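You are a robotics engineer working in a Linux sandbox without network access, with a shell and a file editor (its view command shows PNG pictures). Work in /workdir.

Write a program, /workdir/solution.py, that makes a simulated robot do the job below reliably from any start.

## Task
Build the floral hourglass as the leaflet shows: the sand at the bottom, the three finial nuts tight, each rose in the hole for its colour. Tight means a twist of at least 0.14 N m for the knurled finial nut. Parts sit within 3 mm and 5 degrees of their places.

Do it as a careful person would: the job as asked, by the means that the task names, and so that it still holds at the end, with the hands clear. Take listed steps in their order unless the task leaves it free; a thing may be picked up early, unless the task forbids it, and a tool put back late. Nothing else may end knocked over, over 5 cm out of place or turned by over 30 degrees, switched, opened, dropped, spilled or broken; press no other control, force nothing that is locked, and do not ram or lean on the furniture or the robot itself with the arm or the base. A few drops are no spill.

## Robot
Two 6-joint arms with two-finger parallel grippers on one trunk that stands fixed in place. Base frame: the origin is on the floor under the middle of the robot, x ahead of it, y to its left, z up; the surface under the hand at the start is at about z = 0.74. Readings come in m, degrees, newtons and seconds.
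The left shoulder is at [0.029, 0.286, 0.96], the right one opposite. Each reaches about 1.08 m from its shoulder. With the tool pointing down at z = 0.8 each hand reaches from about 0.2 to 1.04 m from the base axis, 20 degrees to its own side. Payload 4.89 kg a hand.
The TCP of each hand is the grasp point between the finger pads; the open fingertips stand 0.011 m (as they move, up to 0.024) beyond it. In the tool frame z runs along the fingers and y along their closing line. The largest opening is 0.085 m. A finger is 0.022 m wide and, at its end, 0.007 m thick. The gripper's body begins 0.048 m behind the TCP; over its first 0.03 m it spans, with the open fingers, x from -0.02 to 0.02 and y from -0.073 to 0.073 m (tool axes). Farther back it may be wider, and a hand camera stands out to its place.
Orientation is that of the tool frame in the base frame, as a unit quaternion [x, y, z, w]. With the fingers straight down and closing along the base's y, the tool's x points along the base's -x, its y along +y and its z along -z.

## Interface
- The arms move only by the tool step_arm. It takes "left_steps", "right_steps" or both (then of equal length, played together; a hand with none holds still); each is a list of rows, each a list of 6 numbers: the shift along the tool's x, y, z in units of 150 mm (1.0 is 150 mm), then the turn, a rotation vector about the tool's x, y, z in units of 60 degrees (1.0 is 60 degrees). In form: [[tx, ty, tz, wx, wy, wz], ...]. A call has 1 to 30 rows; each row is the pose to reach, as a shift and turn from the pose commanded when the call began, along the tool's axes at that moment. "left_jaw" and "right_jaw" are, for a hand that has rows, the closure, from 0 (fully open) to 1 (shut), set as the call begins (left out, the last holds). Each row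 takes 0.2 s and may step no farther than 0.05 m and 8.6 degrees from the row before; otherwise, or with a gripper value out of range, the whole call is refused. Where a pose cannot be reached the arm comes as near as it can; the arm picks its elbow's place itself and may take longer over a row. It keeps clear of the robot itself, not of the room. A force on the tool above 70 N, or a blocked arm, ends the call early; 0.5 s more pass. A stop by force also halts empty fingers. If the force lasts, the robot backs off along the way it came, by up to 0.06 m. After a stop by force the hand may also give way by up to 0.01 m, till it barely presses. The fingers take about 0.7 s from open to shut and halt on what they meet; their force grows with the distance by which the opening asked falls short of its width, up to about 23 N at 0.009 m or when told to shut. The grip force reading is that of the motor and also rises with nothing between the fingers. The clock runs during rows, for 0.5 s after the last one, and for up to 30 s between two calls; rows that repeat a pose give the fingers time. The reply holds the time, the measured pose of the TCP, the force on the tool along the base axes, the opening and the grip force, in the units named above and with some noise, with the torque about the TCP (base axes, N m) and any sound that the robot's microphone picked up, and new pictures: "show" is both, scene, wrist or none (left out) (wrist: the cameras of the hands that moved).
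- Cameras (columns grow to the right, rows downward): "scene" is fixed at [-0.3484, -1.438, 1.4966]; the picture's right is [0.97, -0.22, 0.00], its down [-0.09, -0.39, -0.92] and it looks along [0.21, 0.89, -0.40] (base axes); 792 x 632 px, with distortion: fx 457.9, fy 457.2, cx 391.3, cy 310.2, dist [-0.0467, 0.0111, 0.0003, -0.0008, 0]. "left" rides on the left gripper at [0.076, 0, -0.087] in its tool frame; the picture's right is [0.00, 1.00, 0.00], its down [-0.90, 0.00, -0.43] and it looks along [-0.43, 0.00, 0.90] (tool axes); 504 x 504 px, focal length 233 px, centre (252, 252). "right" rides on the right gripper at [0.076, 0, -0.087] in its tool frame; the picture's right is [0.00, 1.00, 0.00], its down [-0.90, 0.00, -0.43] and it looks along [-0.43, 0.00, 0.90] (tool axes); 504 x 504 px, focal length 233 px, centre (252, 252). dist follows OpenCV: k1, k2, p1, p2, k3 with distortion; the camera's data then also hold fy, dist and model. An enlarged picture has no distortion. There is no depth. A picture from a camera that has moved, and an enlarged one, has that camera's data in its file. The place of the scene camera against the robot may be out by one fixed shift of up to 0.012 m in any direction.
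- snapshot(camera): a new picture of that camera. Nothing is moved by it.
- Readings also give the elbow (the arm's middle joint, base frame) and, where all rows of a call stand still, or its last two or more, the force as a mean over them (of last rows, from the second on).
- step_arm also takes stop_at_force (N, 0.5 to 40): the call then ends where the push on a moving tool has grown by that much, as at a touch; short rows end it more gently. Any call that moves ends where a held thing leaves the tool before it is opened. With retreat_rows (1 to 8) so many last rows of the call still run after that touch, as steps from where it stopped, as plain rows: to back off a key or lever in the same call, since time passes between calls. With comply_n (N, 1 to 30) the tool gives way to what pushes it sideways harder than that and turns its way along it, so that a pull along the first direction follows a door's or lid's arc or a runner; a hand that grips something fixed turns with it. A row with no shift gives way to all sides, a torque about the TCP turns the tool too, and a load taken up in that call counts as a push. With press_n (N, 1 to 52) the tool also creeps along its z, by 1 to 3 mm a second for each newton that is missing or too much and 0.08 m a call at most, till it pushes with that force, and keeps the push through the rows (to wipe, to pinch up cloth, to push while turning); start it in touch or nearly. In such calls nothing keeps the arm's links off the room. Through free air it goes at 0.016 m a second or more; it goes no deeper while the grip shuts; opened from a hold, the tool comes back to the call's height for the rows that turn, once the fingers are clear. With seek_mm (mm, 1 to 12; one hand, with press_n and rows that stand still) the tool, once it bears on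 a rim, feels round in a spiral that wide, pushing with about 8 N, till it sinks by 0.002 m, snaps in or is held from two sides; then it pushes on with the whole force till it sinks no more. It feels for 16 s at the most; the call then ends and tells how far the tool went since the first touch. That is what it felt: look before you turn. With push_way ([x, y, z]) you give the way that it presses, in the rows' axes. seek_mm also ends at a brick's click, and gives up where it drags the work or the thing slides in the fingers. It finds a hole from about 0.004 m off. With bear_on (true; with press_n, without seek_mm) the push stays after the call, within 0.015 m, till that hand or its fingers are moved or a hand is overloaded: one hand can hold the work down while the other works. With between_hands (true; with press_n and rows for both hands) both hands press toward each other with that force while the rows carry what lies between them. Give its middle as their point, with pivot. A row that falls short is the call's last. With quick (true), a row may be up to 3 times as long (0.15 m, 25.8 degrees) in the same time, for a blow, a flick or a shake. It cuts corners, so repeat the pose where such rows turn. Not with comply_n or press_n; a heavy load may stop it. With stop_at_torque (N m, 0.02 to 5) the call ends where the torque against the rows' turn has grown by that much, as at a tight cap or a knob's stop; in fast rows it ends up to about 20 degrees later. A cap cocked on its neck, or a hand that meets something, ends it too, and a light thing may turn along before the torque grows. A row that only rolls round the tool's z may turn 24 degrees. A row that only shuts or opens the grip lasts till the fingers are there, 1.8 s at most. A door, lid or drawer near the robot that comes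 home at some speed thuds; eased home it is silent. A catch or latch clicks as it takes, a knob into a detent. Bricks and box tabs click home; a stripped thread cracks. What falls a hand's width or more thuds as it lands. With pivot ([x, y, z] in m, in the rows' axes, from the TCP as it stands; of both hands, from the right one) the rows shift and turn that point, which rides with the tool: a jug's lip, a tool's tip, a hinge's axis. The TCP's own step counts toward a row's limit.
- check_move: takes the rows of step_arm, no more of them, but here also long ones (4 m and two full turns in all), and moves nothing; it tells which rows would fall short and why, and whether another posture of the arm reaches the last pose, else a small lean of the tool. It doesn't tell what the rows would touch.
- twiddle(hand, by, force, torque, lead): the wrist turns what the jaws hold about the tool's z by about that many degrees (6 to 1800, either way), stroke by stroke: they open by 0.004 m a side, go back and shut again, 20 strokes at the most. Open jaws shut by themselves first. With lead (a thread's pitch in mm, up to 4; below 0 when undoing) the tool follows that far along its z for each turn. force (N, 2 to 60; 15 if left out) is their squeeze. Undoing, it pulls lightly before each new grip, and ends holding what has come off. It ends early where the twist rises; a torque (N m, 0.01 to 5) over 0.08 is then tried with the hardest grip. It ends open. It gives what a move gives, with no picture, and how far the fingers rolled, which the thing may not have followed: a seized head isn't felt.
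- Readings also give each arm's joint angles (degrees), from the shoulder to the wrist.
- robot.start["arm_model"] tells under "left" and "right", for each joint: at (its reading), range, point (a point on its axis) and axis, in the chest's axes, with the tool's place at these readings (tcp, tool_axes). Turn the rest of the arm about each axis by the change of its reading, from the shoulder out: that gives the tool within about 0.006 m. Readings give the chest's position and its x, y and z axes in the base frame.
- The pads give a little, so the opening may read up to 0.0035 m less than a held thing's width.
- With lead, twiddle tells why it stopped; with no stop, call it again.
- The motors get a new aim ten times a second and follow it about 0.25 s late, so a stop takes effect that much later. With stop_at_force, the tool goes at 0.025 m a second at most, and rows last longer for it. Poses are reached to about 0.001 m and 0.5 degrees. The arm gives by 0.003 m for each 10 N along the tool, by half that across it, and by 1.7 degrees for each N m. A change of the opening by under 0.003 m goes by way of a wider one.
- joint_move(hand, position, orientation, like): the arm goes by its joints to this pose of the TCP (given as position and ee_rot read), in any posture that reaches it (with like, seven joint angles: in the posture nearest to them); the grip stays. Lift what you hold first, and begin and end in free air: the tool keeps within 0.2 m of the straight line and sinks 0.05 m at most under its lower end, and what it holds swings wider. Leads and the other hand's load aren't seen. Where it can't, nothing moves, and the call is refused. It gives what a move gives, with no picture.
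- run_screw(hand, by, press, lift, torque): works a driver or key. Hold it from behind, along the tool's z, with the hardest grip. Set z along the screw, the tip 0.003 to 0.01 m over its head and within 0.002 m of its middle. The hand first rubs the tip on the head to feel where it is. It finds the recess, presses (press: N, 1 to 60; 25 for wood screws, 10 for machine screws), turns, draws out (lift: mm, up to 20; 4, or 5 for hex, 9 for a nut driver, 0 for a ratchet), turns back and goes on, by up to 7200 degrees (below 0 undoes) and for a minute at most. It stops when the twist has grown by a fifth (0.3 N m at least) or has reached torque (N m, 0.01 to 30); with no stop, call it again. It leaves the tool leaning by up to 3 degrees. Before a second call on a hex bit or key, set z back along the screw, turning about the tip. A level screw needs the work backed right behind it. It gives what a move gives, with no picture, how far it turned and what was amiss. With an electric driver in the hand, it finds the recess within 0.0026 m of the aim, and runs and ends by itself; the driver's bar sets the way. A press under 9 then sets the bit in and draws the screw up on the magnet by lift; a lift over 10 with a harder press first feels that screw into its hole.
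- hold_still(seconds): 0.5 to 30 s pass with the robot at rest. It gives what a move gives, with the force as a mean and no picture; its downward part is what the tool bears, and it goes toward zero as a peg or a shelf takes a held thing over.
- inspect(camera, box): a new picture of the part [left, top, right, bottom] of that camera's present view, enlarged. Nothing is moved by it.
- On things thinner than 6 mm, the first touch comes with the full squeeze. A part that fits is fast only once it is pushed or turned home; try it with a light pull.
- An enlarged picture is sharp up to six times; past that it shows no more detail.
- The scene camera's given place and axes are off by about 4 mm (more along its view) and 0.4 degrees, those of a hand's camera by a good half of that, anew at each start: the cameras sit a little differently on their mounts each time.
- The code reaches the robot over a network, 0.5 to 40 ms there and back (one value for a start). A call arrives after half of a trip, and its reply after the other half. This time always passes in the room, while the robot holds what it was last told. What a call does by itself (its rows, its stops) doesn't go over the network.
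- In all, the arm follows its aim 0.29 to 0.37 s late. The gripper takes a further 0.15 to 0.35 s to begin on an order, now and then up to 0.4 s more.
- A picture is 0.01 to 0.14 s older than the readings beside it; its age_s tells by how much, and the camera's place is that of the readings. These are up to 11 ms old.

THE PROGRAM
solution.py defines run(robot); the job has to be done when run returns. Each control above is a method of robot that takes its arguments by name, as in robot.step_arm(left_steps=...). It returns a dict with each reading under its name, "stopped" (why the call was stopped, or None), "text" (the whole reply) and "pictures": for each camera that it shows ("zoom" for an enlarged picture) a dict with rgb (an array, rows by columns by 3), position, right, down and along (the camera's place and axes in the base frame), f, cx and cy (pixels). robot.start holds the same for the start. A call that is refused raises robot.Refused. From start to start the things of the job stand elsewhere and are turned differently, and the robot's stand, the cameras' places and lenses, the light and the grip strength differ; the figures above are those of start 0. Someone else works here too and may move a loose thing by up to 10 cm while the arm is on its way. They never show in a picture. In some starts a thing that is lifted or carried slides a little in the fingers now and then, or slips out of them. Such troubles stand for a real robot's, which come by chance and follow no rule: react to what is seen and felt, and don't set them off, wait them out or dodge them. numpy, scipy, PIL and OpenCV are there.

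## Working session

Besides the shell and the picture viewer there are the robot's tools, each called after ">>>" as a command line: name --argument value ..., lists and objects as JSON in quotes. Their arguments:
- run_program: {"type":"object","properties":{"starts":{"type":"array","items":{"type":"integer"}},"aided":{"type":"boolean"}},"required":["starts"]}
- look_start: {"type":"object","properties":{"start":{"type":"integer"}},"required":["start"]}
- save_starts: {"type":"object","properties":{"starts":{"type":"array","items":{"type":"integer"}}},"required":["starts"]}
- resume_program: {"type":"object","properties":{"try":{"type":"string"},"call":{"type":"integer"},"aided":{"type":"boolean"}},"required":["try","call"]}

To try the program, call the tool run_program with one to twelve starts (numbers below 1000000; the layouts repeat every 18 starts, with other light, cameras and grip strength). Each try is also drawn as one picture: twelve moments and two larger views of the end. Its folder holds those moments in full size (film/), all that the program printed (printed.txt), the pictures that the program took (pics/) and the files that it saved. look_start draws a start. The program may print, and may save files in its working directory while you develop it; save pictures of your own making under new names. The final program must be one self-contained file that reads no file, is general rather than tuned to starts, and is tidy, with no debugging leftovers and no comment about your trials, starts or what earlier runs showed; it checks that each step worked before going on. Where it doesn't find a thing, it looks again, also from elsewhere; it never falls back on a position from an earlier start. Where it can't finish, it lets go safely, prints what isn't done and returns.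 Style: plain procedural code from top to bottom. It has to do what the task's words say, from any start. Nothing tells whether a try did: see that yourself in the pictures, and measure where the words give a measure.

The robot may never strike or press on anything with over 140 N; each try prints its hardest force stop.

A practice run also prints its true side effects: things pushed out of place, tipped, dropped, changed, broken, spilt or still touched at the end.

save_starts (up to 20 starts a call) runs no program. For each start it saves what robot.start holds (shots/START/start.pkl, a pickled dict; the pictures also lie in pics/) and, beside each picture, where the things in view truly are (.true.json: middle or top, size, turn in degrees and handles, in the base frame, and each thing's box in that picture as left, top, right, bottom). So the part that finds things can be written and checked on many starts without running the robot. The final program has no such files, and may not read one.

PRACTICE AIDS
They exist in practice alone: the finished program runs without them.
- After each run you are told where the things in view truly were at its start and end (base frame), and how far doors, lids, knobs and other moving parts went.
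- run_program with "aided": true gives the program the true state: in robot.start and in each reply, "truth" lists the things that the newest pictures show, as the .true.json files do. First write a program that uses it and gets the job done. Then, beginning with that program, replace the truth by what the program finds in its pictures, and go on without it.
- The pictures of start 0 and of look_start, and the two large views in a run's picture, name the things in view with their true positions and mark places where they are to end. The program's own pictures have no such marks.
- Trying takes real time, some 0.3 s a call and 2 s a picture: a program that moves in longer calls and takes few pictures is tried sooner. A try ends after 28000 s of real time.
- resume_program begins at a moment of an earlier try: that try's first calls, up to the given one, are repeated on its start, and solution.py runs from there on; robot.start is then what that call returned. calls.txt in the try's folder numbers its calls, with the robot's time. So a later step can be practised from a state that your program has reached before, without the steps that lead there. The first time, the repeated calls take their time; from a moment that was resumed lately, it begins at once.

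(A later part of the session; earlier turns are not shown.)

```bash
cd /workdir && cat src/50_body.py src/60_motion.py; cat dev/ed.py build.py dev/debug.py
```

```text
# ---------------------------------------------------------------- the robot's body and free room

def fingertip(gap):
    """How far the fingertips stand beyond the TCP at that opening."""
    return np.sqrt(60 ** 2 - (gap / 2 - 5) ** 2) - 36


@functools.lru_cache
def gripper_boxes(gap):
    """Low and high corners of boxes round the gripper, in the tool frame; fingers and palm come first."""
    g, tip = gap / 2, fingertip(gap)
    knuckle = 63 + 0.3 * g
    halves = [(11, g, g + 7, tip - 7, tip), (11, g, g + 13, tip - 38, tip - 7), (14, g, g + 30, tip - 50, tip - 38),
              (18, g, knuckle - 6, -48, tip - 50), (21, 0, knuckle, -92, -48)]
    boxes = [(-x, min(s * y0, s * y1), z0, x, max(s * y0, s * y1), z1) for x, y0, y1, z0, z1 in halves for s in (1, -1)]
    boxes += [(-41, -41, -150, 41, 41, -82), (-58, -21, -124, -29, 21, -80),
              (59, -26, -130, 102, 26, -78), (30, -22, -130, 63, 22, -108)]
    boxes = np.array(boxes, float)
    return boxes[:, :3], boxes[:, 3:]


def load_boxes(held):
    """Low and high corners of boxes round the slices of a held part."""
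    place, radius = np.array(body(held["kind"])).T
    at = np.linspace(place[0], place[-1], 7)
    profile = zip(at, ndimage.maximum_filter1d(np.interp(np.linspace(at[0], at[-1], 25), place, radius), 5)[::4])
    points = rings(list(profile), held["centre"], axis_of(held), 24).reshape(7, 24, 3)
    slices = np.hstack([points[:-1], points[1:]])
    return slices.min(1), slices.max(1)


def posture(hand, position, axes, slack=0):
    """The wrist's roll angle and spheres along the arm for a tool pose, or None if it is out of easy reach."""
    shoulder = world["shoulder"][hand]
    offset = -WRIST_OFFSET * np.sign(shoulder[1])
    wrist = position - WRIST_TO_TCP * axes[:, 2]
    out = length((wrist - shoulder)[:2])
    if out < 1.4 * WRIST_OFFSET - slack:
        return None
    ahead = heading(bearing(wrist - shoulder) - np.degrees(np.arcsin(offset / out)))
    aside = vec(-ahead[1], ahead[0], 0)
    link = cross(axes[:, 2], aside)
    if length(link) < 0.45 - slack / 200:
        return None
    link = unit(link)
    knuckle = wrist - WRIST_LINK * link
    forearm_end = knuckle - offset * aside
    span = forearm_end - shoulder
    if not 190 - slack < length(span) < UPPER_ARM + FOREARM - 18 + slack or span @ ahead < 40 - slack:
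        return None
    rise = np.arccos((UPPER_ARM ** 2 + span @ span - FOREARM ** 2) / (2 * UPPER_ARM * length(span)))
    elbow = shoulder + UPPER_ARM * turn_by(-rise * aside) @ unit(span)
    roll = np.degrees(np.arctan2(link @ axes[:, 1], -link @ axes[:, 0]))
    centres = np.vstack([wrist + np.outer([70, 30, -20], axes[:, 2]), np.linspace(wrist, knuckle - 15 * link, 3)[1:],
                         np.linspace(knuckle, forearm_end, 3)[1:], np.linspace(forearm_end, elbow, 8)[1:]])
    if min(centres[:, 1].min() - SIDE_LIMITS[0], SIDE_LIMITS[1] - centres[:, 1].max()) < ARM_RADIUS - slack:
        return None
    return roll, spheres(centres, ARM_RADIUS)


def spheres(centres, radius):
    return np.column_stack([centres, np.broadcast_to(radius, len(centres))])


def arm_spheres(hand, position, axes, berth):
    """Spheres round an arm and its gripper, with the berth the other arm should give them."""
    local = vec([0, 45, -5], [0, -45, -5], [0, 45, -60], [0, -45, -60], [-20, 0, -110], [70, 0, -105], [0, 0, -40])
    arm = posture(hand, position, axes, slack=12)
    found = [spheres(position + local @ axes.T, 40)] + ([arm[1]] if arm else [])
    return np.vstack(found) + vec(0, 0, 0, berth)


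def distance_to_boxes(low, high, local, radii, most=30):
    """The least distance, up to `most`, between some boxes and some spheres (their centres as three rows)."""
    near = np.maximum(low.min(0)[:, None] - local, local - high.max(0)[:, None]).max(0) - radii < most
    local, radii = np.float32(local[:, near]), radii[near]
    middle, half = np.float32([high + low, high - low]).transpose(0, 2, 1)[..., None] / 2
    outside = [np.abs(local[k] - middle[k]) - half[k] for k in range(3)]
    inside = np.minimum(np.maximum(np.maximum(outside[0], outside[1]), outside[2]), 0)
    distance = np.sqrt(sum(np.maximum(each, 0) ** 2 for each in outside)) + inside
    return (distance.min(0) - radii).min(initial=most)


def clearance(hand, position, axes, gap, cloud, load=None, slack=0):
    """The least distance (30 at most) from gripper, load and arm to a cloud of spheres and to the ground.

    The ground is known so well that it counts as 3 mm farther off.
    """
    arm = posture(hand, position, axes, slack)
    if arm is None or abs(arm[0]) > ROLL_LIMIT + slack:
        return -99.0
    low, high = gripper_boxes(gap)
    if load is not None:
        low, high = np.vstack([low, load[0]]), np.vstack([high, load[1]])
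    corners = position + (low[:, None] + CUBE * (high - low)[:, None]).reshape(-1, 3) @ axes.T
    if corners[:, 1].max() > SIDE_LIMITS[1] + 5 + slack:
        return -99.0
    lowest = arm[1][:, 2].min() - ARM_RADIUS
    least = min(30, (corners[:, 2] - ground(corners)).min() + 3, lowest - world["base"][2])
    least = distance_to_boxes(low, high, axes.T @ (cloud.T[:3] - position[:, None]), cloud[:, 3], least)
    tall = cloud[cloud[:, 2] + cloud[:, 3] > lowest - least]
    return (cdist(arm[1][:, :3], tall[:, :3]).min(0) - tall[:, 3] - ARM_RADIUS).min(initial=least)


def obstacles(hand, without=None, other_arm=None):
    """Spheres over all that a hand must keep clear of; the other arm is at its post unless it is given."""
    things = [part_spheres(part) for part in world["parts"] + fitted() if part is not without]
    if other_arm is None:
        other_arm = arm_spheres(other(hand), *watch_post(other(hand)), 25)
    return np.asfortranarray(np.vstack(things + [world["fixed"], base_spheres(), other_arm]))


def in_sight(eye, point, cloud, width):
    """Whether a beam of that width gets from the eye to near the point."""
    way = unit(eye - point)
    along = (cloud[:, :3] - point) @ way
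    aside = length(cloud[:, :3] - point - np.outer(along, way)) - cloud[:, 3]
    return not ((along > 30) & (along < length(eye - point)) & (aside < width / 2)).any()
# ---------------------------------------------------------------- moving and looking

def call(control, **arguments):
    """Use one of the robot's controls and keep its readings."""
    world["reply"] = getattr(world["robot"], control)(**arguments)
    trace(control, arguments)  #D
    return world["reply"]


def pose(hand):
    return tool_pose(world["reply"], hand)


def ordered(hand):
    """The pose that a hand was last sent to, from which the rows of its next call count."""
    return world["orders"][hand][:2]


def take_reading(hand):
    """Reckon a hand's ordered pose from its reading, after a call that ended of its own accord."""
    world["orders"][hand] = *pose(hand), 1


def opening(hand):
    return 1000 * world["reply"][hand + "_finger_gap"]


def wrist_roll(hand):
    return world["reply"][hand + "_joint angles"][-1]


def other(hand):
    return HANDS[1 - HANDS.index(hand)]


def tool_axes(side, lean=0):
    """Fingers down with the camera toward the bearing `side`; the wrist then leans that way."""
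    return turn(UP, side) @ turn(EY, lean) @ np.diag([1.0, -1, -1])


def between(hand, start, end, step=47.0, step_angle=8.2):
    """Poses from one pose to another, with the wrist rolling the way that stays within its range."""
    tilt = cv2.Rodrigues(swing(start[1][:, 2], end[1][:, 2]))[0][:, 0]
    rest = (turn_by(tilt) @ start[1]).T @ end[1]
    roll = bearing(rest[:, 0])
    first, last = posture(hand, *start, 12), posture(hand, *end, 12)
    if first and last:
        roll += 360 * round((last[0] - first[0] - roll) / 360)
    count = int(max(length(end[0] - start[0]) / step, np.hypot(np.degrees(length(tilt)), roll) / step_angle)) + 1
    return [(start[0] + t * (end[0] - start[0]), turn_by(t * tilt) @ start[1] @ turn(UP, t * roll))
            for t in np.arange(1, count + 1) / count]


def play(paths, rest=2, gaps=None, **options):
    """Run each hand along its list of poses and let it come to rest; True unless the robot stopped it."""
    count = max(len(path) for path in paths.values()) + rest
    origin = {hand: ordered(hand) for hand in paths}
    for hand, gap in (gaps or {}).items():
        options[hand + "_jaw"] = float(np.clip(1 - gap / OPEN, 0, 1))
    for first in range(0, count, 30):
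        for hand, path in paths.items():
            position, axes = origin[hand]
            poses = (path + [path[-1]] * (count - len(path)))[first:first + 30]
            options[hand + "_steps"] = [
                np.r_[(p - position) @ axes / 150, np.degrees(Rotation.from_matrix(axes.T @ r).as_rotvec()) / 60].tolist()
                for p, r in poses]
            origin[hand] = poses[-1]
        stopped = call("step_arm", **options)["stopped"]
        if stopped:
            break
    for hand, (position, axes) in origin.items():
        error, readings = pose(hand)[0] - position, world["orders"][hand][2]
        log("      e", error, readings)  #D
        if stopped or length(error) > 6 or max(map(angle, pose(hand)[1].T, axes.T)) > (1.5 if rest else 6):
            take_reading(hand)
        elif rest and length(position - ordered(hand)[0]) + len(paths[hand]) > 1.9:
            world["orders"][hand] = position + error / (readings + 1), axes, min(readings + 1, 4)
        else:
            world["orders"][hand] = position, axes, readings
    return not stopped


def move(hand, position, axes=None, step=47.0, gap=None, **options):
    """Go straight to a pose."""
    start = ordered(hand)
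    path = between(hand, start, (position, start[1] if axes is None else axes), step)
    return play({hand: path}, gaps=None if gap is None else {hand: gap}, **options)


def shift(hand, by, **options):
    return move(hand, ordered(hand)[0] + by, **options)


def set_gap(hand, gap):
    shift(hand, np.zeros(3), gap=gap, rest=0)


def settle(hand, position, axes, within=0.7):
    """The tool stops a little differently each time: come down onto a pose until it reads close to it."""
    move(hand, position, axes, step=14, rest=1)
    for _ in range(4):
        if length((pose(hand)[0] - position)[:2]) < within:
            break
        play({hand: [(position + 10 * UP, axes)] * 2 + [(position, axes)]}, rest=1)


def picture(hand, box=None):
    """A view from a hand's camera, whole or of a part enlarged."""
    robot = world["robot"]
    if box is None:
        taken = robot.snapshot(camera=hand)["pictures"][hand]
    else:
        taken = robot.inspect(camera=hand, box=[int(x) for x in box])["pictures"]["zoom"]
    return make_view(taken, hand, world["reply"])


def close_up(hand, point, size):
    """An enlarged view that shows `size` mm round a point."""
    position, axes = pose(hand)
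    x, y, depth = CAMERA_AXES @ ((point - position) @ axes - CAMERA_AT)
    scale = FOCAL / max(depth, 1)
    half = np.clip(round(scale * size / 2), 42, 252)
    u, v = np.clip(np.round(252 + scale * vec(x, y)), half, 504 - half)
    return picture(hand, [u - half, v - half, u + half, v + half])


def viewpoint(target, side, distance, slant, lean=0):
    """The tool pose that puts the camera at a distance from the target, `slant` from straight above it."""
    axes = tool_axes(side, lean)
    eye = target + distance * turn(UP, side) @ turn(EY, slant) @ UP
    return eye - axes @ CAMERA_AT, axes


def roll(hand, degrees, **options):
    """Turn the tool about its own axis only."""
    position, axes = ordered(hand)
    count = int(abs(degrees) / 23.5) + 1
    return play({hand: [(position, axes @ turn(UP, degrees * (k + 1) / count)) for k in range(count)]}, **options)


def within_reach(hand, position, axes):
    """The pose, drawn level toward the shoulder as far as the arm needs."""
    back = unit((world["shoulder"][hand] - position) * vec(1, 1, 0))
    for by in range(0, 400, 10):
        if posture(hand, position + by * back, axes):
            return position + by * back, axes
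    return position, axes


def travel(hand, position, axes, held=None, gap=None):
    """Take a hand, with what it holds, round all obstacles to a pose; the fingers move once it is in the clear."""
    cloud = obstacles(hand, other_arm=arm_spheres(other(hand), *ordered(other(hand)), 5))
    stops = plan_route(hand, (position, axes), cloud, round(max(opening(hand), gap or 0)), held and load_boxes(held))
    legs = [between(hand, a, b) + [b] if length(a[0] - b[0]) > 0.1 or not np.allclose(a[1], b[1]) else []
            for a, b in zip([ordered(hand)] + stops, stops)]
    climbs_first = gap is not None and gap > opening(hand) + 3 and legs[0]
    if climbs_first and not play({hand: legs.pop(0)[:-1]}, rest=0) \
            or not play({hand: sum(legs, []) or stops[-1:]}, rest=1, gaps=gap and {hand: gap}):
        raise RuntimeError("the %s arm was stopped on its way: %s" % (hand, world["reply"]["stopped"]))


def park(hand):
    post = watch_post(hand)
    if length(pose(hand)[0] - post[0]) > 8:
        travel(hand, *post, gap=OPEN)


def make_way(hand):
    """Send the other hand to its post, and this one first if it is in the way."""
    try:
        park(other(hand))
    except RuntimeError:
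        park(hand)
        park(other(hand))


def lower(hand, position, axes, touch_heights, force):
    """Feel straight down to a pose, slowly where a touch is likely; True if nothing was met."""
    path, height = [], ordered(hand)[0][2] - position[2]
    while height > 0 or not path:
        height = max(height - (1.5 if min(abs(height - 2 - h) for h in touch_heights) < 5.5 else 5), 0)
        path.append((position + height * UP, axes))
    return play({hand: path}, stop_at_force=force)


def push_felt(hand):
    """The mean force on a tool at rest."""
    return np.array(call("hold_still", seconds=0.5)[hand + "_mean force"])


def move_both(poses):
    """Take both hands to poses high over the table."""
    if not play({hand: between(hand, ordered(hand), within_reach(hand, *to)) for hand, to in zip(HANDS, poses)}):
        raise RuntimeError("an arm met something high over the table")
def sub(f,a,b,n=1):
    f='/workdir/src/'+[x for x in __import__('os').listdir('/workdir/src') if x.startswith(f)][0] if len(f)==2 else f
    t=open(f).read(); assert t.count(a)>=1,(f,a); open(f,'w').write(t.replace(a,b) if n==0 else t.replace(a,b,n))
def put(f,name,text):
    """replace a whole function"""
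    import re,os
    f='/workdir/src/'+[x for x in os.listdir('/workdir/src') if x.startswith(f)][0]
    t=open(f).read(); i=t.index('def %s('%name); m=re.search(r'\n\n\n(?=def |# -|@)',t[i:]); j=i+m.end() if m else len(t)
    text=text.strip('\n')
    t=t[:i]+(text+('\n\n\n' if m else '\n') if text else '')+t[j:]
    open(f,'w').write(t.rstrip('\n')+'\n')
"""python3 build.py final | dev [extra.py ...]"""
import glob,sys,re
text='\n\n'.join(open(f).read() for f in sorted(glob.glob('/workdir/src/*.py')))
if sys.argv[1]=='final':
    text=''.join(l for l in text.splitlines(True) if not l.rstrip().endswith('#D'))
else:
    text+='\n\n'+open('/workdir/dev/debug.py').read()+''.join('\n\n'+open(f).read() for f in sys.argv[2:])
compile(text,'solution.py','exec')
open('/workdir/solution.py','w').write(text); print(len(text.splitlines()),'lines')
import pickle, time
np.set_printoptions(precision=1, suppress=True, linewidth=250)
_log = open('log.txt', 'w')
_views = open('views.pkl', 'wb')
_n = {'view': 0, 'call': 0}
def log(*a):
    if a[0] == 'SETBACK': _n['set'] = _n.get('set', 0) + 1
    if a[0] == 'STEP': _n['set'] = 4; a += ('rss', __import__('resource').getrusage(0).ru_maxrss // 1024)
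    t = world['reply']['clock'] if 'reply' in world else 0
    print('%6.1f' % t, *[round(float(x), 2) if isinstance(x, (float, np.floating)) else x for x in a], file=_log, flush=True)
def trace(control, a):
    r = world['reply']; _n['call'] += 1
    if r['clock'] > CAP or _n.get('set', 0) > 9: raise TimeoutError('cap')
    for h in HANDS:
        if h + '_steps' in a or a.get('hand') == h:
            log('      .', _n['call'], h[0], len(a.get(h + '_steps', [])), {k: (round(v, 2) if isinstance(v, float) else v) for k, v in a.items() if 'steps' not in k and k != 'push_way'}, pose(h)[0], 'F', r[h + '_wrist_force'], 'Tz', r[h + '_wrist_torque'][2], 'gap', opening(h), 'j7', r[h + '_joint angles'][-1], r['stopped'] or '',
                *[(k, v) for k, v in r.items() if not k.startswith(('left', 'right', 'chest', 'clock', 'text', 'pictures', 'truth', 'stopped'))])
_make_view = make_view
def make_view(picture, hand, reply):
    v = _make_view(picture, hand, reply)
    _n['view'] += 1; _n['call'] += 1; v['id'] = _n['view']
    pic = dict(picture); pic['rgb'] = cv2.imencode('.png', np.asarray(picture['rgb']))[1]
    pickle.dump(('view', v['id'], pic, hand, {k: x for k, x in reply.items() if k.startswith(('left', 'right', 'clock'))}), _views); _views.flush()
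    log('      v', v['id'], hand[0])
    return v
def dump(tag):
    pickle.dump(('world', tag, {k: v for k, v in world.items() if k not in ('robot', 'reply', 'views')}, {k: x for k, x in world['reply'].items() if k.startswith(('left', 'right', 'clock'))}), _views); _views.flush()
def desc(p): return '%s(%.1f,%.1f,%.1f t%.0f/%.0f s%.2f)'%(p['kind'],*p['centre'],angle(axis_of(p),UP),bearing(axis_of(p)),p.get('score',0))

def choose(): pass
CAP = 2200
_run = run
def run(robot):
    import traceback
    try: _run(robot)
    except Exception:
        log(traceback.format_exc()); print(traceback.format_exc()[-400:])
    dump('end')
```

```bash
cd /workdir && cat src/40_parts.py src/45_scene.py
```

```text
# ---------------------------------------------------------------- fitting a part to pictures

def make_part(kind, centre, tilt=0, side=0):
    """A part whose axis (the last of its axes) leans by `tilt` toward the bearing `side`."""
    return {"kind": kind, "centre": centre, "axes": turn(UP, side) @ turn(EY, tilt)}


def axis_of(part):
    return part["axes"][:, 2]


def body(kind):
    """The profile of all of a part that can be touched."""
    return GLASS_BODY if kind == "glass" else sum(sorted(profile for _, profile in SHAPES[kind]), [])


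def hull_points(part):
    return rings(body(part["kind"]), part["centre"], axis_of(part), 24)


def outside_of(view, edge, front):
    """The stretch of an edge that a view shows outside another, closed one."""
    points, normals, colour = edge
    keep = ((project(view, points)[:, None] - project(view, front[0])) * front[1]).sum(-1).max(1) > 0
    return points[keep], normals[keep], colour


def part_edges(view, part, count=40):
    """The edges that a view should show of a part: (points, normals, colour) for each."""
    kind, centre, axis = part["kind"], part["centre"], axis_of(part)
    facing = unit(view["eye"] - centre) @ axis
    pieces = sorted(SHAPES[kind], key=lambda piece: -facing * piece[1][0][0])
    if part.get("planted"):
        pieces = [piece for piece in pieces if piece[0] != "stem"]
    if kind in MIRRORING and "hand" in part:
        pieces = [("any", profile) for _, profile in pieces]
    edges = [(*outline(view, rings(profile, centre, axis), count), colour) for colour, profile in pieces]
    edges[1:] = [outside_of(view, edge, edges[0]) for edge in edges[1:]]
    marks = [(*outline(view, rings([(place, radius)], centre, axis), count // 2), colour)
             for place, radius, colour, limit in MARKS.get(kind, ()) if facing / limit > 1]
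    if kind in ROSES:
        for k, edge in enumerate(edges):
            points, normals, colour = outside_of(view, edge, marks[0]) if marks else edge
            place = (points - centre) @ axis
            keep = place < -9 if colour == "stem" else place > -3
            edges[k] = points[keep], normals[keep], colour
    if part.get("holes"):
        for rod in RODS:
            hole = rings([(PLATE_TOP, PLATE_HOLE)], centre + part["axes"] @ rod, axis)
            marks.append((*outline(view, hole, count // 2), "dark"))
    return visible(view, edges + marks)


def agreement(views, part, shifts, band):
    """How well the views show the part (1 at best) at each shift: its colour just inside its edges, not outside."""
    scores = []
    for view in views:
        edges = part_edges(view, part)
        count = sum(len(edge[0]) for edge in edges)
        if count < 12:
            continue
        scale = pixels_per_mm(view, part["centre"])
        moved = (project(view, part["centre"] + shifts) - project(view, part["centre"]))[:, None]
        total = 0
        for points, normals, colour in edges:
            width = min(band, 1.8) if colour in ("stem", "dark") else max(band, 1.5 * ROUGHNESS.get(colour, 0))
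            uv, out = project(view, points) + moved, normals * max(width * scale, 1.8)
            drop = sample(field(view, colour), uv - out) - sample(field(view, colour), uv + out)
            total = total + np.clip(np.abs(drop) if colour == "any" else drop, -1, 1).sum(1)
        scores.append(total / (count + 8))
    return np.mean(scores, 0) if scores else np.zeros(len(shifts))


def refine(views, part, reach, place_spread=(5, 5, 5), turn_spread=(10, 10, 10), frame=np.eye(3)):
    """Move a part onto the edges in the views. The spreads say how far it may be off along and about `frame`."""
    stiffness = np.zeros((6, 6))
    stiffness[:3, :3] = frame @ np.diag(np.asarray(place_spread, float) ** -2) @ frame.T
    stiffness[3:, 3:] = frame @ np.diag(np.radians(turn_spread) ** -2) @ frame.T
    total = np.zeros(6)
    for span in np.geomspace(reach, 0.6, 6):
        normal_matrix, pull = stiffness.copy(), -stiffness @ total
        for view in views:
            scale = pixels_per_mm(view, part["centre"])
            for points, normals, colour in part_edges(view, part, 60):
                pixels = int(max(2, scale * max(span, 1.5 * ROUGHNESS.get(colour, 0))) + 0.5)
                offset, clear = find_edges(view, points, normals, colour, pixels)
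                way = pull_directions(view, points, normals)
                rows = np.hstack([way, np.cross(points - part["centre"], way)])
                weight = clear / (1 + (offset / (0.6 * pixels)) ** 2) ** 2 / (0.6 * pixels) ** 2
                normal_matrix += rows.T @ (rows * weight[:, None])
                pull += rows.T @ (offset * weight)
        step = np.linalg.solve(normal_matrix, pull)
        total += step
        part = dict(part, centre=part["centre"] + step[:3], axes=turn_by(step[3:]) @ part["axes"])
    return dict(part, score=quality(views, part))


def quality(views, part):
    """How sure it is that the part is there (1 at best): clear edges right on its outline and its colour within."""
    scores = []
    for view in views:
        scale, hits = pixels_per_mm(view, part["centre"]), []
        for points, normals, colour in part_edges(view, part):
            slack = 0.9 + scale * ROUGHNESS.get(colour, 0.35)
            offset, clear = find_edges(view, points, normals, colour, int(1.5 * slack + 1))
            hits.extend(ramp(clear, 0.1, 0.4) / (1 + (offset / slack) ** 4))
        if len(hits) >= 12:
            profile = coloured_piece(part["kind"])
            rim = outline(view, rings(profile, part["centre"], axis_of(part)), 20)[0]
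            inside = np.vstack([rim + share * (rim.mean(0) - rim) for share in (0.3, 0.5)])
            inside = inside[in_frame(view, project(view, inside)) & ~hidden(view, inside)]
            colour = sample(field(view, part["kind"]), project(view, inside)[None]).mean() if len(inside) > 3 else 0.4
            scores.append(np.sum(hits) / (len(hits) + 3) * ramp(colour, 0.1, 0.5))
    return float(np.average(sorted(scores), weights=np.linspace(1, 2, len(scores)))) if scores else 0.0


def coloured_piece(kind):
    return SHAPES[kind][-1 if kind == "plate" else 0][1]


def shift_grid(reach, step, heights=(0,)):
    run = np.arange(-reach, reach + step / 2, step)
    return np.vstack([grid(run, run, z).reshape(-1, 3) for z in heights])


def best_guess(views, guesses, shifts, band):
    """Of several guesses at a part, each at all shifts, the one that the views show best."""
    scores = np.array([agreement(views, guess, shifts, band) for guess in guesses])
    k, j = np.unravel_index(scores.argmax(), scores.shape)
    return dict(guesses[k], centre=guesses[k]["centre"] + shifts[j], score=scores[k, j])


def turn_to_holes(views, plate):
    """Turn the plate about its axis until its three holes are where the views show them."""
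    guesses = [dict(plate, holes=True, axes=plate["axes"] @ turn(UP, a)) for a in range(-60, 60, 3)]
    return refine(views, best_guess(views, guesses, np.zeros((1, 3)), 2), 2, turn_spread=(0.3, 0.3, 10))


def fit_resting(views, kind, spot):
    """The best fit of a part that rests with the middle of its coloured piece near a spot, or None."""
    views = [view for view in views if in_frame(view, project(view, spot), 10) and not hidden(view, spot[None])[0]]
    if len(views) < 2:
        return None
    views = sorted(views, key=lambda view: angle(view["eye"] - spot, UP))[:6]
    middle = np.mean(coloured_piece(kind), 0)[0]
    shifts = shift_grid(12, 2, (-4, 0, 4, 10) if kind in ("cup", "plate") else (-4, 0, 4))
    fits = []
    for tilt in RESTING_TILTS.get(kind, (0,)):
        guesses = []
        for side in range(0, 180 if kind in REVERSIBLE else 360, 15) if tilt % 180 else (0,):
            guess = make_part(kind, spot, tilt, side)
            lift = ground(spot[None])[0] - hull_points(guess)[:, 2].min()
            guesses.append(dict(guess, centre=spot - middle * axis_of(guess) * vec(1, 1, 0) + lift * UP))
        guess = best_guess(views[:4], guesses, shifts, 2.2)
        if guess["score"] > 0.25:
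            fit = refine(views, guess, 4, turn_spread=(10, 10, 10) if tilt % 180 else (0.3, 0.3, 1))
            fits.append(as_resting(turn_to_holes(views, fit) if kind == "plate" else fit))
    return max(fits, key=lambda fit: fit["score"], default=None)


def floating(part):
    """How far a part floats over the ground or its stand (below zero: sinks in), with some slack at edges."""
    points = hull_points(part)
    outward = 3 * unit((points - part["centre"]) * vec(1, 1, 0))
    heights = [(points[:, 2] - ground(points + k * outward)).min() for k in (-1, 1)]
    return min(max(heights), 0) + max(min(heights) - STANDS.get(part["kind"], 0), 0)


def as_resting(part):
    """Mark a fit down where it floats over the ground or sinks into it, and a little where it lies askew."""
    askew = part["kind"] in ("bead", "nut") and abs(axis_of(part)[2]) < 0.95
    return dict(part, score=part["score"] * (1 - 0.5 * ramp(abs(floating(part)), 2.5, 10)) - 0.08 * askew)


def likely_spots(views, kind, plane):
    """Places over a grid of ground points where the views agree on a part's look, the likeliest first."""
    radius = np.max(coloured_piece(kind), 0)[1] / CELL
    best = 0
    for height in SPOT_HEIGHTS.get(kind, (12,)):
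        total, count = 0, 0
        for view in views:
            value, valid = flatten(view, field(view, kind), plane + height * UP)
            if kind == "bead":
                light = flatten(view, field(view, "light"), plane + height * UP)[0]
                spot = roundness(-light / 1.5, 0, 5 / CELL) if height > 12 else roundness(light, 0.6 * radius, 1.2 * radius)
                value = spot * ramp(cv2.blur(value, (9, 9)), 0.2, 0.5)
            total, count = total + value * valid, count + valid
        best = np.maximum(best, total / np.maximum(count, 2))
    best = cv2.GaussianBlur(best, (0, 0), 0.5 if kind == "bead" else radius / 2.5)
    peaks = (best == ndimage.maximum_filter(best, int(max(1.5 * radius, 7)) | 1)) & (best > 0.35)
    labels, count = ndimage.label(peaks)
    cells = [tuple(np.round(cell).astype(int)) for cell in ndimage.center_of_mass(peaks, labels, range(1, count + 1))]
    return [plane[cell] + 12 * UP for cell in sorted(cells, key=lambda cell: -best[cell])]


def roundness(image, inner, outer):
    """For each pixel, whether the picture is higher at the inner radius than at the outer on all sides (1 if so)."""
    drops = []
    for x, y, _ in heading(np.arange(0, 360, 45.0)):
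        inside, outside = (np.roll(image, (round(x * r), round(y * r)), (0, 1)) for r in (inner, outer))
        drops.append(np.clip(inside - outside, 0, 1))
    return (np.min(drops, 0) + np.mean(drops, 0) ** 3) / 2
# ---------------------------------------------------------------- the scene

def ground(points):
    """The height of the table, the board or the marble base under each point."""
    local = from_base(points)
    on_marble = np.hypot(local[..., 0], np.maximum(np.abs(local[..., 1]) - BASE_STRAIGHT, 0)) < BASE_RADIUS + 1
    local, (low, high) = from_site(points)[..., :2], world["board"]
    on_board = ((local > low) & (local < high)).all(-1)
    return world["base"][2] - np.where(on_marble, 0, np.where(on_board, BASE_THICK, BASE_THICK + BOARD_THICK))


def ground_grid(low, high):
    """Points on the ground over a rectangle of the work place."""
    plane = on_site(grid(np.arange(low[0], high[0], CELL), np.arange(low[1], high[1], CELL), 0))
    plane[..., 2] = ground(plane)
    return plane


def find_board(views):
    """The rectangle of the board under the base: where its warm rim ends on each side."""
    runs = np.arange(-300, 300, CELL), np.arange(-600, 600, CELL)
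    total, count = 0, 0
    for view in views:
        value, valid = flatten(view, field(view, "warm"), on_site(grid(*runs, -BASE_THICK)))
        total = total + valid * np.clip(np.gradient(cv2.GaussianBlur(value, (0, 0), 1)), -0.3, 0.3)
        count = count + valid
    slope = total / np.maximum(count, 2)
    slopes = np.median(slope[0][:, np.abs(runs[1]) < 300], 1), np.median(slope[1][np.abs(runs[0]) < 100], 0)
    world["board"] = np.array([[run[np.argmax(-side * rise * (side * run > own + 15))] for run, rise, own
                                in zip(runs, slopes, (BASE_RADIUS, BASE_STRAIGHT + BASE_RADIUS))] for side in (-1, 1)])
    log("board", world["board"].ravel())  #D


def raised_points(triple):
    """Points above the table on which three neighbouring views agree, by trying one height after another."""
    first, view, last = triple
    rows = int(view["middle"][1] + FREE_VIEW * view["focal"])
    way = rays(view, np.dstack(np.meshgrid(np.arange(view["image"].shape[1]), np.arange(rows))))
    way /= -way[..., 2:]
    details = []
    for each in triple:
        light = cv2.GaussianBlur(each["image"][..., 0], (0, 0), 0.6)
        details.append(np.tanh((light - cv2.GaussianBlur(light, (0, 0), 2)) / 0.1))
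    own = details[1][:rows]
    table = world["base"][2] - BASE_THICK - BOARD_THICK
    drops = 1 / np.linspace(1 / (view["eye"][2] - table + 900), 1 / 140, 170)
    corners = way[[0, 0, -1, -1], [0, -1, -1, 0]]
    energy = cv2.blur(own ** 2, (5, 5)) + 1e-6
    costs = np.zeros((len(drops), *own.shape), np.uint8)
    for k, drop in enumerate(drops):
        points, cost = view["eye"] + drop * corners, 0
        for each, detail in ((first, details[0]), (last, details[2])):
            warp = cv2.getPerspectiveTransform(*(np.float32(project(v, points)) for v in (each, view)))
            seen = cv2.warpPerspective(detail[:rows], warp, own.shape[::-1], borderValue=2)
            cost = cost + cv2.blur((seen - own) ** 2, (5, 5))
        costs[k] = np.clip(200 * cost / energy, 1, 255)
    best, least = costs.argmin(0), costs.min(0)
    for k in range(len(drops)):
        costs[k][np.abs(best - k) < 5] = 255
    sure = (energy > 0.02) & (least < 100) & (least < 0.45 * costs.min(0))
    points = view["eye"] + (way * drops[best][..., None])[sure]
    return points[points[:, 2] > table + 22]


def clusters(points, link, least):
    """The groups of at least so many points that hang together by steps no longer than `link`."""
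    tree = cKDTree(points)
    groups = connected_components(tree.sparse_distance_matrix(tree, link))[1]
    return [points[groups == k] for k in np.flatnonzero(np.bincount(groups) >= least)]


def rim_round(points):
    """Points along the rectangle that fits round some points best, each as high as the nearest one on its border."""
    def depth(axes):
        local = (points @ axes)[:, :2]
        return np.minimum(local - local.min(0), local.max(0) - local).min(1)

    axes = max((turn(UP, a) for a in range(-45, 45)), key=lambda each: np.exp(-depth(each) / 6).sum())
    local = (points @ axes)[depth(axes) < 12]
    box = grid(*(np.linspace(run.min() + 3, run.max() - 3, int(np.ptp(run) / 9) + 2) for run in local.T[:2]), 0)
    rim = np.vstack([box[0], box[-1], box[:, 0], box[:, -1]])
    rim[:, 2] = local[cdist(rim[:, :2], local[:, :2]).argmin(1), 2]
    return rim @ axes.T


def find_surroundings(triples):
    """Columns of spheres under all that is tall and large round the board."""
    points = np.vstack([raised_points(triple) for triple in triples])
    points = points[ground(points) < world["base"][2] - BASE_THICK - 1]
    known = np.vstack([part_spheres(part) for part in world["parts"]] + [np.zeros((1, 4))])
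    points = points[cKDTree(known[:, :3]).query(points)[0] > 14]
    points = points[cKDTree(points).query_ball_point(points, 7, return_length=True) >= 10]
    if not len(points):
        return np.zeros((0, 4))
    cells, index = np.unique(np.round(points / 9).astype(int), axis=0, return_inverse=True)
    points = np.column_stack([ndimage.mean(points[:, k], index.ravel(), range(len(cells))) for k in range(3)])
    points = np.vstack(clusters(points, 22, 6) + [points[:1]])
    points = np.vstack([points[:0]] + [np.vstack([thing, rim_round(thing)]) for thing in clusters(points, 50, 30)])
    below = np.vstack([points - drop * UP for drop in (15, 30, 45, 60)])
    below = below[np.unique(np.round(below / 15), axis=0, return_index=True)[1]]
    return spheres(np.vstack([points, below[below[:, 2] > ground(below)]]), 5)


def board_spheres():
    """Spheres along the board's edges and over the stands on it."""
    low, high = world["board"]
    board = grid(np.linspace(low[0], high[0], 50), np.linspace(low[1], high[1], 140), -BASE_THICK)
    found = [spheres(on_site(np.vstack([board[0], board[-1], board[:, 0], board[:, -1]])), -1.5)]
    for part in world["parts"]:
        if part["kind"] in STANDS:
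            top = body(part["kind"])[0][0]
            found.append(spheres(rings([(top, r) for r in (8, 15, 22)], part["centre"], UP, 24), 0))
    return np.vstack(found)


def base_spheres():
    """Spheres along the base's rods, ring and edges."""
    rods = [rod + np.outer(np.arange(ROD_TOP - ROD_RADIUS, 0, -4), UP) for rod in RODS]
    edges = [stadium(120)[0] - drop * UP for drop in (0, 8, 16)] + [rings([(9, 29), (9, 26), (4, 29)], 0, UP, 36)]
    return np.vstack([spheres(on_base(np.vstack(rods)), ROD_RADIUS), spheres(on_base(np.vstack(edges)), -1.5)])


def fitted():
    """The parts that are in their seats."""
    return [make_part(seat["kind"], seat["centre"]) for seat in world["seats"] if seat["done"]]


@functools.lru_cache
def surface(kind):
    """Points all over a part, in its own frame."""
    profile = np.array(body(kind), float)
    profile = np.vstack([profile[0] * (1, 0), profile, profile[-1] * (1, 0)])
    run = np.append(0, np.cumsum(length(np.diff(profile, axis=0))))
    spacing = 7 if profile[:, 1].max() > 22 else 4.5
    at = np.union1d(np.arange(0, run[-1], spacing), run if len(run) < 13 else run[[1, -2]])
    circles = zip(np.interp(at, run, profile[:, 0]), np.interp(at, run, profile[:, 1]))
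    return np.vstack([rings([c], np.zeros(3), UP, int(6.3 * c[1] / spacing) + 1) for c in circles])


def part_spheres(part):
    if part["kind"] in ("pin", "stub"):
        foot = vec(*part["centre"][:2], world["base"][2] - BASE_THICK)
        return spheres(foot + np.outer([2, 5, 8, 11], UP), 2.5)
    return spheres(part["centre"] + surface(part["kind"]) @ part["axes"].T, 0.3)


def overlap(a, b):
    """Whether two fits take up the same room."""
    for one, two in ((a, b), (b, a)):
        middle = one["centre"] + np.mean(coloured_piece(one["kind"]), 0)[0] * axis_of(one)
        local = (middle - two["centre"]) @ two["axes"]
        place, radius = np.array(body(two["kind"])).T
        reach = radius.max() if two["kind"] == "plate" else np.interp(local[2], place, radius)
        if place[0] - 12 < local[2] < place[-1] + 5 and length(local[:2]) < reach + 1:
            return True
    return False


def spot_parts(views, kinds, low, high):
    """All fair fits of these kinds within a rectangle of the work place, the best first."""
    plane = ground_grid(low, high)
    fits = []
    for kind in kinds:
        for view in views:
            view["fields"].clear()
        taken = world["parts"] + fitted() + [fit for fit in fits if fit["score"] > 0.7]
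        spots = [spot for spot in likely_spots(views, kind, plane)
                 if not any(overlap(make_part("stub", spot), part) for part in taken)]
        if kind not in JOB_KINDS:
            spots = [spot for spot in spots if np.abs(from_base(spot)[2] - 12 + BASE_THICK) < 1
                     and np.ptp(ground(spot + shift_grid(8, 16))) < 1]
        for spot in spots[:2 * COUNTS[kind] + 5]:
            fit = fit_resting(views, kind, spot)
            if fit and fit["score"] > (0.33 if kind in JOB_KINDS else 0.55):
                fits.append(fit)
    return sorted(fits, key=lambda fit: -fit["score"] - (fit["kind"] not in ("pin", "stub")))


def take_stock(fits):
    """Add the best fits to the list of parts, as long as some of their kind are unaccounted for."""
    for fit in fits:
        known = world["parts"] + fitted()
        in_tower = length(from_base(fit["centre"])[:2]) < 52 and fit["score"] < 0.6
        in_eyelet = cdist([from_base(fit["centre"])[:2]], EYELETS[:, :2]).min() < 4 and fit["score"] < 0.6
        if sum(part["kind"] == fit["kind"] for part in known) < COUNTS[fit["kind"]] \
                and not in_tower and not in_eyelet and not any(overlap(fit, part) for part in known):
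            world["parts"].append(fit)
            log("  found", desc(fit))  #D
```

```bash
cd /workdir && cat src/70_survey.py src/80_plan.py
```

```text
# ---------------------------------------------------------------- taking stock

def begin(robot):
    start = robot.start
    chest = np.array(start["chest position"])
    world.clear()
    world.update(robot=robot, reply=start, orders={}, seats=leaflet(), parts=[], fixed=np.zeros((0, 4)), work_side=0,
                 shoulder={hand: 1000 * (chest + start["arm_model"][hand]["point"][0]) for hand in HANDS}, searches=0,
                 mount={hand: np.zeros(10) for hand in HANDS}, cast={hand: vec(5, 0, 0.2) for hand in HANDS})
    for hand in HANDS:
        take_reading(hand)


def find_base():
    """Look down from high up, from one place after another, until the base is seen."""
    views = []
    for x, y in ((620, 0), (450, 0), (760, 0), (620, 180), (620, -180)):
        move_both([(vec(x, y + side * 220, TABLE_Z + 400), tool_axes(180, 10)) for side in (1, -1)])
        views += [picture(hand) for hand in HANDS]
        if spot_base(views):
            return
    raise RuntimeError("the marble base is not to be seen")


def scan_table(middle):
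    """Views of the whole work area from a grid of places above it."""
    views = []
    for row, x in enumerate((-170, -60, 50)):
        for y in (-170, 0, 170)[::1 - 2 * (row % 2)]:
            move_both([viewpoint(middle + vec(x, y + side * 255, 0), 180, 410, 0, 4 * row)
                       for side in (1, -1)])
            views += [picture(hand, SURVEY_BOX) for hand in HANDS]
    return views


def scan_surroundings():
    """For each hand, three views from places close together of what stands behind and beside the board."""
    triples = {hand: [] for hand in HANDS}
    for x, y in ((-20, 30), (-20, -30), (-80, -30)):
        move_both([viewpoint(world["base"] + vec(x, y + side * 270, 0), 180, 410, 0, 28) for side in (1, -1)])
        for hand in HANDS:
            triples[hand].append(picture(hand))
    return list(triples.values())


def watch_post(hand):
    """Where an idle hand waits: on its own side with all three rods in view, farther off for work on that side."""
    sign = 1 if hand == "left" else -1
    farther = [(120, 520), (105, 500), (110, 470)] if sign * world["work_side"] > 60 else []
    for side, distance in farther + [(120, 420)]:
        post = viewpoint(world["base"] + 80 * UP, sign * side, distance, 65, 36)
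        if posture(hand, *post):
            break
    return post


def scan_base():
    """Near views of the base from many sides, by each hand in turn."""
    views = []
    for hand, sign in zip(HANDS, (1, -1)):
        middle = world["base"] + 40 * UP
        over = viewpoint(middle, 180 + sign * 100, 250, 18)
        move_both([over if h == hand else watch_post(h) for h in HANDS])
        for k in range(3):
            if k:
                roll(hand, sign * 115)
            views.append(close_up(hand, middle, 220))
        move(hand, *viewpoint(middle, sign * 100, 280, 45, 30))
        views.append(close_up(hand, middle, 220))
        move(hand, *watch_post(hand))
        views.append(close_up(hand, middle, 220))
    return views


def survey():
    """Find the base, the cameras' errors, the parts and what stands round them."""
    find_base()
    views, triples = scan_table(world["base"]), scan_surroundings()
    spot_base(views)
    measure_cast(views)
    if not any(fit_base(scan_base(), cameras_too=True) > 0.6 for _ in range(2)):
        raise RuntimeError("the base's rods and holes are not to be made out")
    world.update(site=world["base"], site_axes=world["base_axes"])
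    for view in views + sum(triples, []):
        aim(view)
    find_board(views)
    take_stock(spot_parts(views, COUNTS, *WORK_AREA))
    world["fixed"] = np.vstack([find_surroundings(triples), board_spheres()])
    dump("survey")  #D


def search():
    """Look over the whole table again, from other places, for the base and all the parts that are still loose."""
    log("SEARCH")  #D
    world["searches"] += 1
    for hand in HANDS:
        make_way(hand)
    views = scan_table(world["site"] + 40 * heading(137.5 * world["searches"]) - vec(0, 30, 0))
    if not follow_base(views) and spot_base(views):
        fit_base(views)
    world["parts"] = [part for part in world["parts"] if part["kind"] not in JOB_KINDS]
    take_stock(spot_parts(views, [kind for kind in JOB_KINDS if still_to_fit(kind)], *WORK_AREA))


def still_to_fit(kind):
    return sum(seat["kind"] == kind and not seat["done"] for seat in world["seats"])


def near_views(hand, point, size, without=None):
    """Two near views of a point, from places well apart."""
    cloud = obstacles(hand, without)
    best = (-np.inf, None)
    for lean, distance, side in itertools.product((0, 18, 36), (190, 235, 290, 360), (180, 120, 240)):
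        cost = distance / 8 + lean / 4 + abs(side - 180) / 8
        if 40 - cost <= best[0]:
            continue
        axes, posts = tool_axes(side, lean), []
        for way in unit(vec([-0.15, 0.4, 1], [-0.15, -0.4, 1], [-0.4, 0, 1], [0.12, 0, 1])):
            position = point - axes @ (CAMERA_AT + distance * way)
            if clearance(hand, position, axes, OPEN, cloud) >= 20:
                posts.append((position, way, in_sight(position + axes @ CAMERA_AT, point, cloud, size / 3)))
        for a, b in itertools.combinations(posts, 2):
            merit = min(angle(a[1], b[1]), 40) - cost - 25 * (2 - a[2] - b[2])
            if merit > best[0]:
                best = merit, [a[0], b[0]], axes
    if best[1] is None:
        raise RuntimeError("there is no place to look from")
    views = []
    for position in sorted(best[1], key=lambda position: length(position - pose(hand)[0])):
        travel(hand, position, best[2], gap=OPEN)
        views.append(close_up(hand, point, size))
    return views
# ---------------------------------------------------------------- planning

def carried(held, position, axes):
    """Where a part held in the tool frame is, for a tool pose."""
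    return dict(held, centre=position + axes @ held["centre"], axes=axes @ held["axes"])


def as_held(part, position, axes):
    """A part in the frame of a tool pose; one that fits either way up gets its nearer end as its top."""
    held = dict(part, centre=(part["centre"] - position) @ axes, axes=axes.T @ part["axes"])
    if part["kind"] in REVERSIBLE and axis_of(held)[2] > 0:
        held["axes"] = held["axes"] @ turn(EY, 180)
    return held


def delivery(held, target, side):
    """The tool pose, with the camera toward `side`, that brings a held part to a target."""
    axes = tool_axes(side)
    if held["kind"] == "plate":
        error = bearing(axes @ held["axes"][:, 0]) - bearing(world["base_axes"][:, 0])
        axes = turn(UP, -wrap(3 * error) / 3) @ axes
    axis = axes @ axis_of(held)
    axes = swing(axis, axis_of(make_part(None, None, target["tilt"], bearing(axis)))) @ axes
    return target["centre"] - axes @ held["centre"], axes


def room_merit(room):
    """Zero for plenty of room, falling steeply where it gets tight."""
    return min(2 * (room - 4.5), (room - 12) / 10, 0)


def plan_delivery(hand, held, target, cloud, to_beat=-15):
    """The best side from which to bring a held part to a target: (merit, side), or (-99, None)."""
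    if target.get("on_rod"):
        cloud = np.asfortranarray(cloud[length((cloud[:, :3] - target["centre"])[:, :2]) > 1])
    highest = max(target["entry"] + 60, 165 - from_base(target["centre"])[2] if "kind" in target else 0)
    heights = np.append(target["release"] + vec(0, 8, 20, 40), np.linspace(target["entry"] + 40, highest, 3))
    wanted, slack = (-ROLL_LIMIT, 60) if target.get("kind") == "nut" else (wrist_roll(hand), 400)
    best = (-99, None)
    for side in bearing(world["base_axes"][:, 0]) + np.arange(0, 360, 15):
        position, axes = delivery(held, target, side)
        cost = (angle(axes[:, 2], -UP) / 45) ** 2
        if -cost <= to_beat:
            break
        arm = posture(hand, position, axes)
        cost += abs(arm[0] - wanted) / slack if arm else 99
        room = 12
        for height in heights:
            if room_merit(room) - cost > to_beat:
                room = min(room, clearance(hand, position + height * UP, axes, held["width"] + RELEASE_MARGIN, cloud))
        if room > 1 and room_merit(room) - cost > to_beat:
            best = to_beat, _ = room_merit(room) - cost, side
    return best


def rests(hand, part, cloud):
    """Targets at a free spot of the board, where a part can be put down to be taken anew."""
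    low, high = world["board"]
    sign = 1 if hand == "left" else -1
    spots = on_site(grid(np.arange(low[0] + 60, high[0] - 60, 15), np.arange(low[1] + 60, high[1] - 60, 15), -BASE_THICK))
    spots = spots[(sign * from_base(spots)[..., 1] > -20) & (ground(spots) < world["base"][2] - 1)]
    low_things = cloud[cloud[:, 2] < world["base"][2] + ROD_TOP]
    room = cKDTree(low_things[:, :2]).query(spots[:, :2])[0]
    from_tower = length((spots - world["base"])[:, :2])
    reach = length((spots - world["shoulder"][hand])[:, :2])
    spot = spots[np.argmax(np.minimum(room, 60) + 0.25 * np.minimum(from_tower, 220) - 0.04 * np.abs(reach - 520))]
    if part["kind"] in ROSES:
        tilts = {66: 0, 80: 0.5, 90: 2.5}
    elif part["kind"] in ("nut", "glass"):
        tilts = {0: 0, 12: 3, 90: 9}
    else:
        tilts = {0: 0, 90: 9} if part["kind"] == "sleeve" else {0: 0}
    if "hand" in part:
        tilts[angle(axis_of(part), -UP)] = 20
    return [{"centre": spot - hull_points(make_part(part["kind"], np.zeros(3), tilt))[:, 2].min() * UP, "tilt": tilt,
             "entry": 0, "release": 0 if part["kind"] in ("glass", "sleeve") else 3, "cost": cost + 6}
            for tilt, cost in tilts.items()]


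def holds(hand, part):
    """All ways to hold a part, the handiest first: (cost, key for what is alike in the hand, position, axes, width)."""
    kind, tilt = part["kind"], angle(axis_of(part), UP)
    frame = make_part(kind, None, tilt, bearing(axis_of(part)) if 3 < tilt < 177 else 0)["axes"]
    foreign = 3 * ramp(from_base(part["centre"])[1] * (-1 if hand == "left" else 1), -40, 150)
    ways = [(1.5 * ramp(slant, 20, 0) * (kind in ROSES), slant, frame @ tool_axes(side, slant), GRIPS[kind])
            for side in range(0, 360, 15) for slant in range(-176, 177, 8)]
    if 50 < tilt < 100:
        ways += [(5, (side, lean), tool_axes(bearing(axis_of(part)) + side, lean), LENGTHWISE_GRIPS.get(kind, ()))
                 for side in (90, -90) for lean in range(-48, 49, 8)]
    found = []
    for cost, key, axes, grips in ways:
        lean = angle(axes[:, 2], -UP)
        if lean > 62 or abs(axes[2, 1]) > 0.5:
            continue
        arm = posture(hand, part["centre"] - 15 * axes[:, 2], axes)
        if arm is None or abs(arm[0]) > ROLL_LIMIT:
            continue
        cost += foreign + 1.5 * (lean / 45) ** 2 + 4 * abs(axes[2, 1]) + abs(arm[0] - wrist_roll(hand)) / 400
        cost += sum(3 * ramp(np.trace(axes.T @ failed), 2.3, 2.9) for failed in part.get("failed", ()))
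        for k, (place, depth, width) in enumerate(grips):
            for offset in (0, 3.5, -3.5, 7, -7) if lean > 15 or 15 < tilt < 165 else (0,):
                position = part["centre"] + place * frame[:, 2] - axes @ vec(offset, 0, fingertip(width) - depth)
                found.append((cost + 0.8 * k + 0.25 * abs(offset), (key, k, offset), position, axes, width))
    return sorted(found, key=lambda hold: hold[0])


def plan_hold(hand, held, targets, cloud, to_beat):
    """Where a part held like this had best go, its seat or a rest: (merit, target)."""
    own = part_spheres(held)
    best = (-99, None)
    if distance_to_boxes(*gripper_boxes(held["width"] + 6), own.T[:3], own[:, 3]) < 1.5:
        return best
    slant = angle(axis_of(held), -UP)
    by_its_top = held["width"] > 10 and (vec(0, 0, 12) - held["centre"]) @ axis_of(held) > -10
    fits_so = by_its_top and abs(axis_of(held)[1]) < 0.5 and slant < STEEPEST_HOLD.get(held["kind"], 56) + 3
    for target in targets:
        cost = target.get("cost", 0)
        if -cost > to_beat and abs(slant - target["tilt"]) < 75 and (fits_so or "kind" not in target):
            merit = plan_delivery(hand, held, target, cloud, to_beat + cost)[0] - cost
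            if merit > to_beat:
                best = to_beat, _ = merit, target
    return best


def plan_pick(part, seats):
    """The best way to pick a part up, with the seat or the rest it can then be brought to, or None."""
    best, to_beat = None, -28
    nearer = nearer_hand(part["centre"])
    for hand in (nearer, other(nearer)) if abs(from_base(part["centre"])[1]) < 150 else (nearer,):
        cloud = obstacles(hand, part)
        targets, onward = seats + rests(hand, part, cloud), {}
        for cost, key, position, axes, width in holds(hand, part):
            for margin, dearer in ((16, 0), (10, 1)):
                room = 12
                for height, gap in [(height, width + margin) for height in (0, 12, 30, APPROACH)] + [(0, width)]:
                    if onward.get(key, [0])[0] + room_merit(room) - cost - dearer > to_beat:
                        room = min(room, clearance(hand, position + height * UP, axes, gap, cloud))
                merit = room_merit(room) - cost - dearer
                if merit > to_beat and key not in onward:
                    held = dict(as_held(part, position, axes), width=width)
                    onward[key] = plan_hold(hand, held, targets, cloud, to_beat + cost)
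                if merit > to_beat and merit + onward[key][0] > to_beat:
                    to_beat = merit + onward[key][0] + 0.3
                    best = {"hand": hand, "position": position, "axes": axes, "width": width, "gap": width + margin,
                            "room": room, "target": onward[key][1]}
                    best.update(merit=to_beat - 0.3, why=(key, float(round(room, 1)), float(round(cost, 1)), float(round(onward[key][0], 1))))  #D
    return best


def way_up(hand, position, axes, height):
    """Two stops: straight up from a pose as far as the arm reaches, then on to a height."""
    lifts = np.linspace(max(height - position[2], 0), 0, 16)
    lift = next((each for each in lifts if posture(hand, position + each * UP, axes)), 0)
    straight = position + lift * UP, axes
    return [straight, straight if lift == lifts[0] else within_reach(hand, position + lifts[0] * UP, axes)]


def plan_route(hand, goal, cloud, gap, load):
    """Stops on the way to a goal: straight up, across as low as is clear, and straight down."""
    start = ordered(hand)
    low, high = sorted((start[0][2], goal[0][2]))
    home = on_site(vec(-50, 240 if hand == "left" else -240, 0)), tool_axes(180)
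    heights = np.r_[np.arange(low, high, 30), high + vec(0, 20, 40, 65, 90, 120, 170, 230)]
    detours = [], [(start[0], goal[1])], [(goal[0], start[1])], [home]
    for berth, vias, height in itertools.product((20, 10, 5), detours, heights):
        stops = [within_reach(hand, vec(*position[:2], height), axes) for position, axes in vias]
        stops = way_up(hand, *start, height) + stops + way_up(hand, *goal, height)[::-1]
        on_the_way = (each for leg in zip(stops, stops[1:]) for each in between(hand, *leg, berth + 5, 6))
        if all(clearance(hand, *each, gap, cloud, load, 5) >= berth for each in itertools.chain(stops, on_the_way)):
            log("    route", len(stops), berth, height - high)  #D
            return stops + [goal]
    log("NO ROUTE", start[0], goal[0], [clearance(hand, *e, gap, cloud, load, 5) for e in (start, goal)], start[1][:, 2], goal[1][:, 2])  #D
    raise RuntimeError("no clear way for the %s arm" % hand)
```

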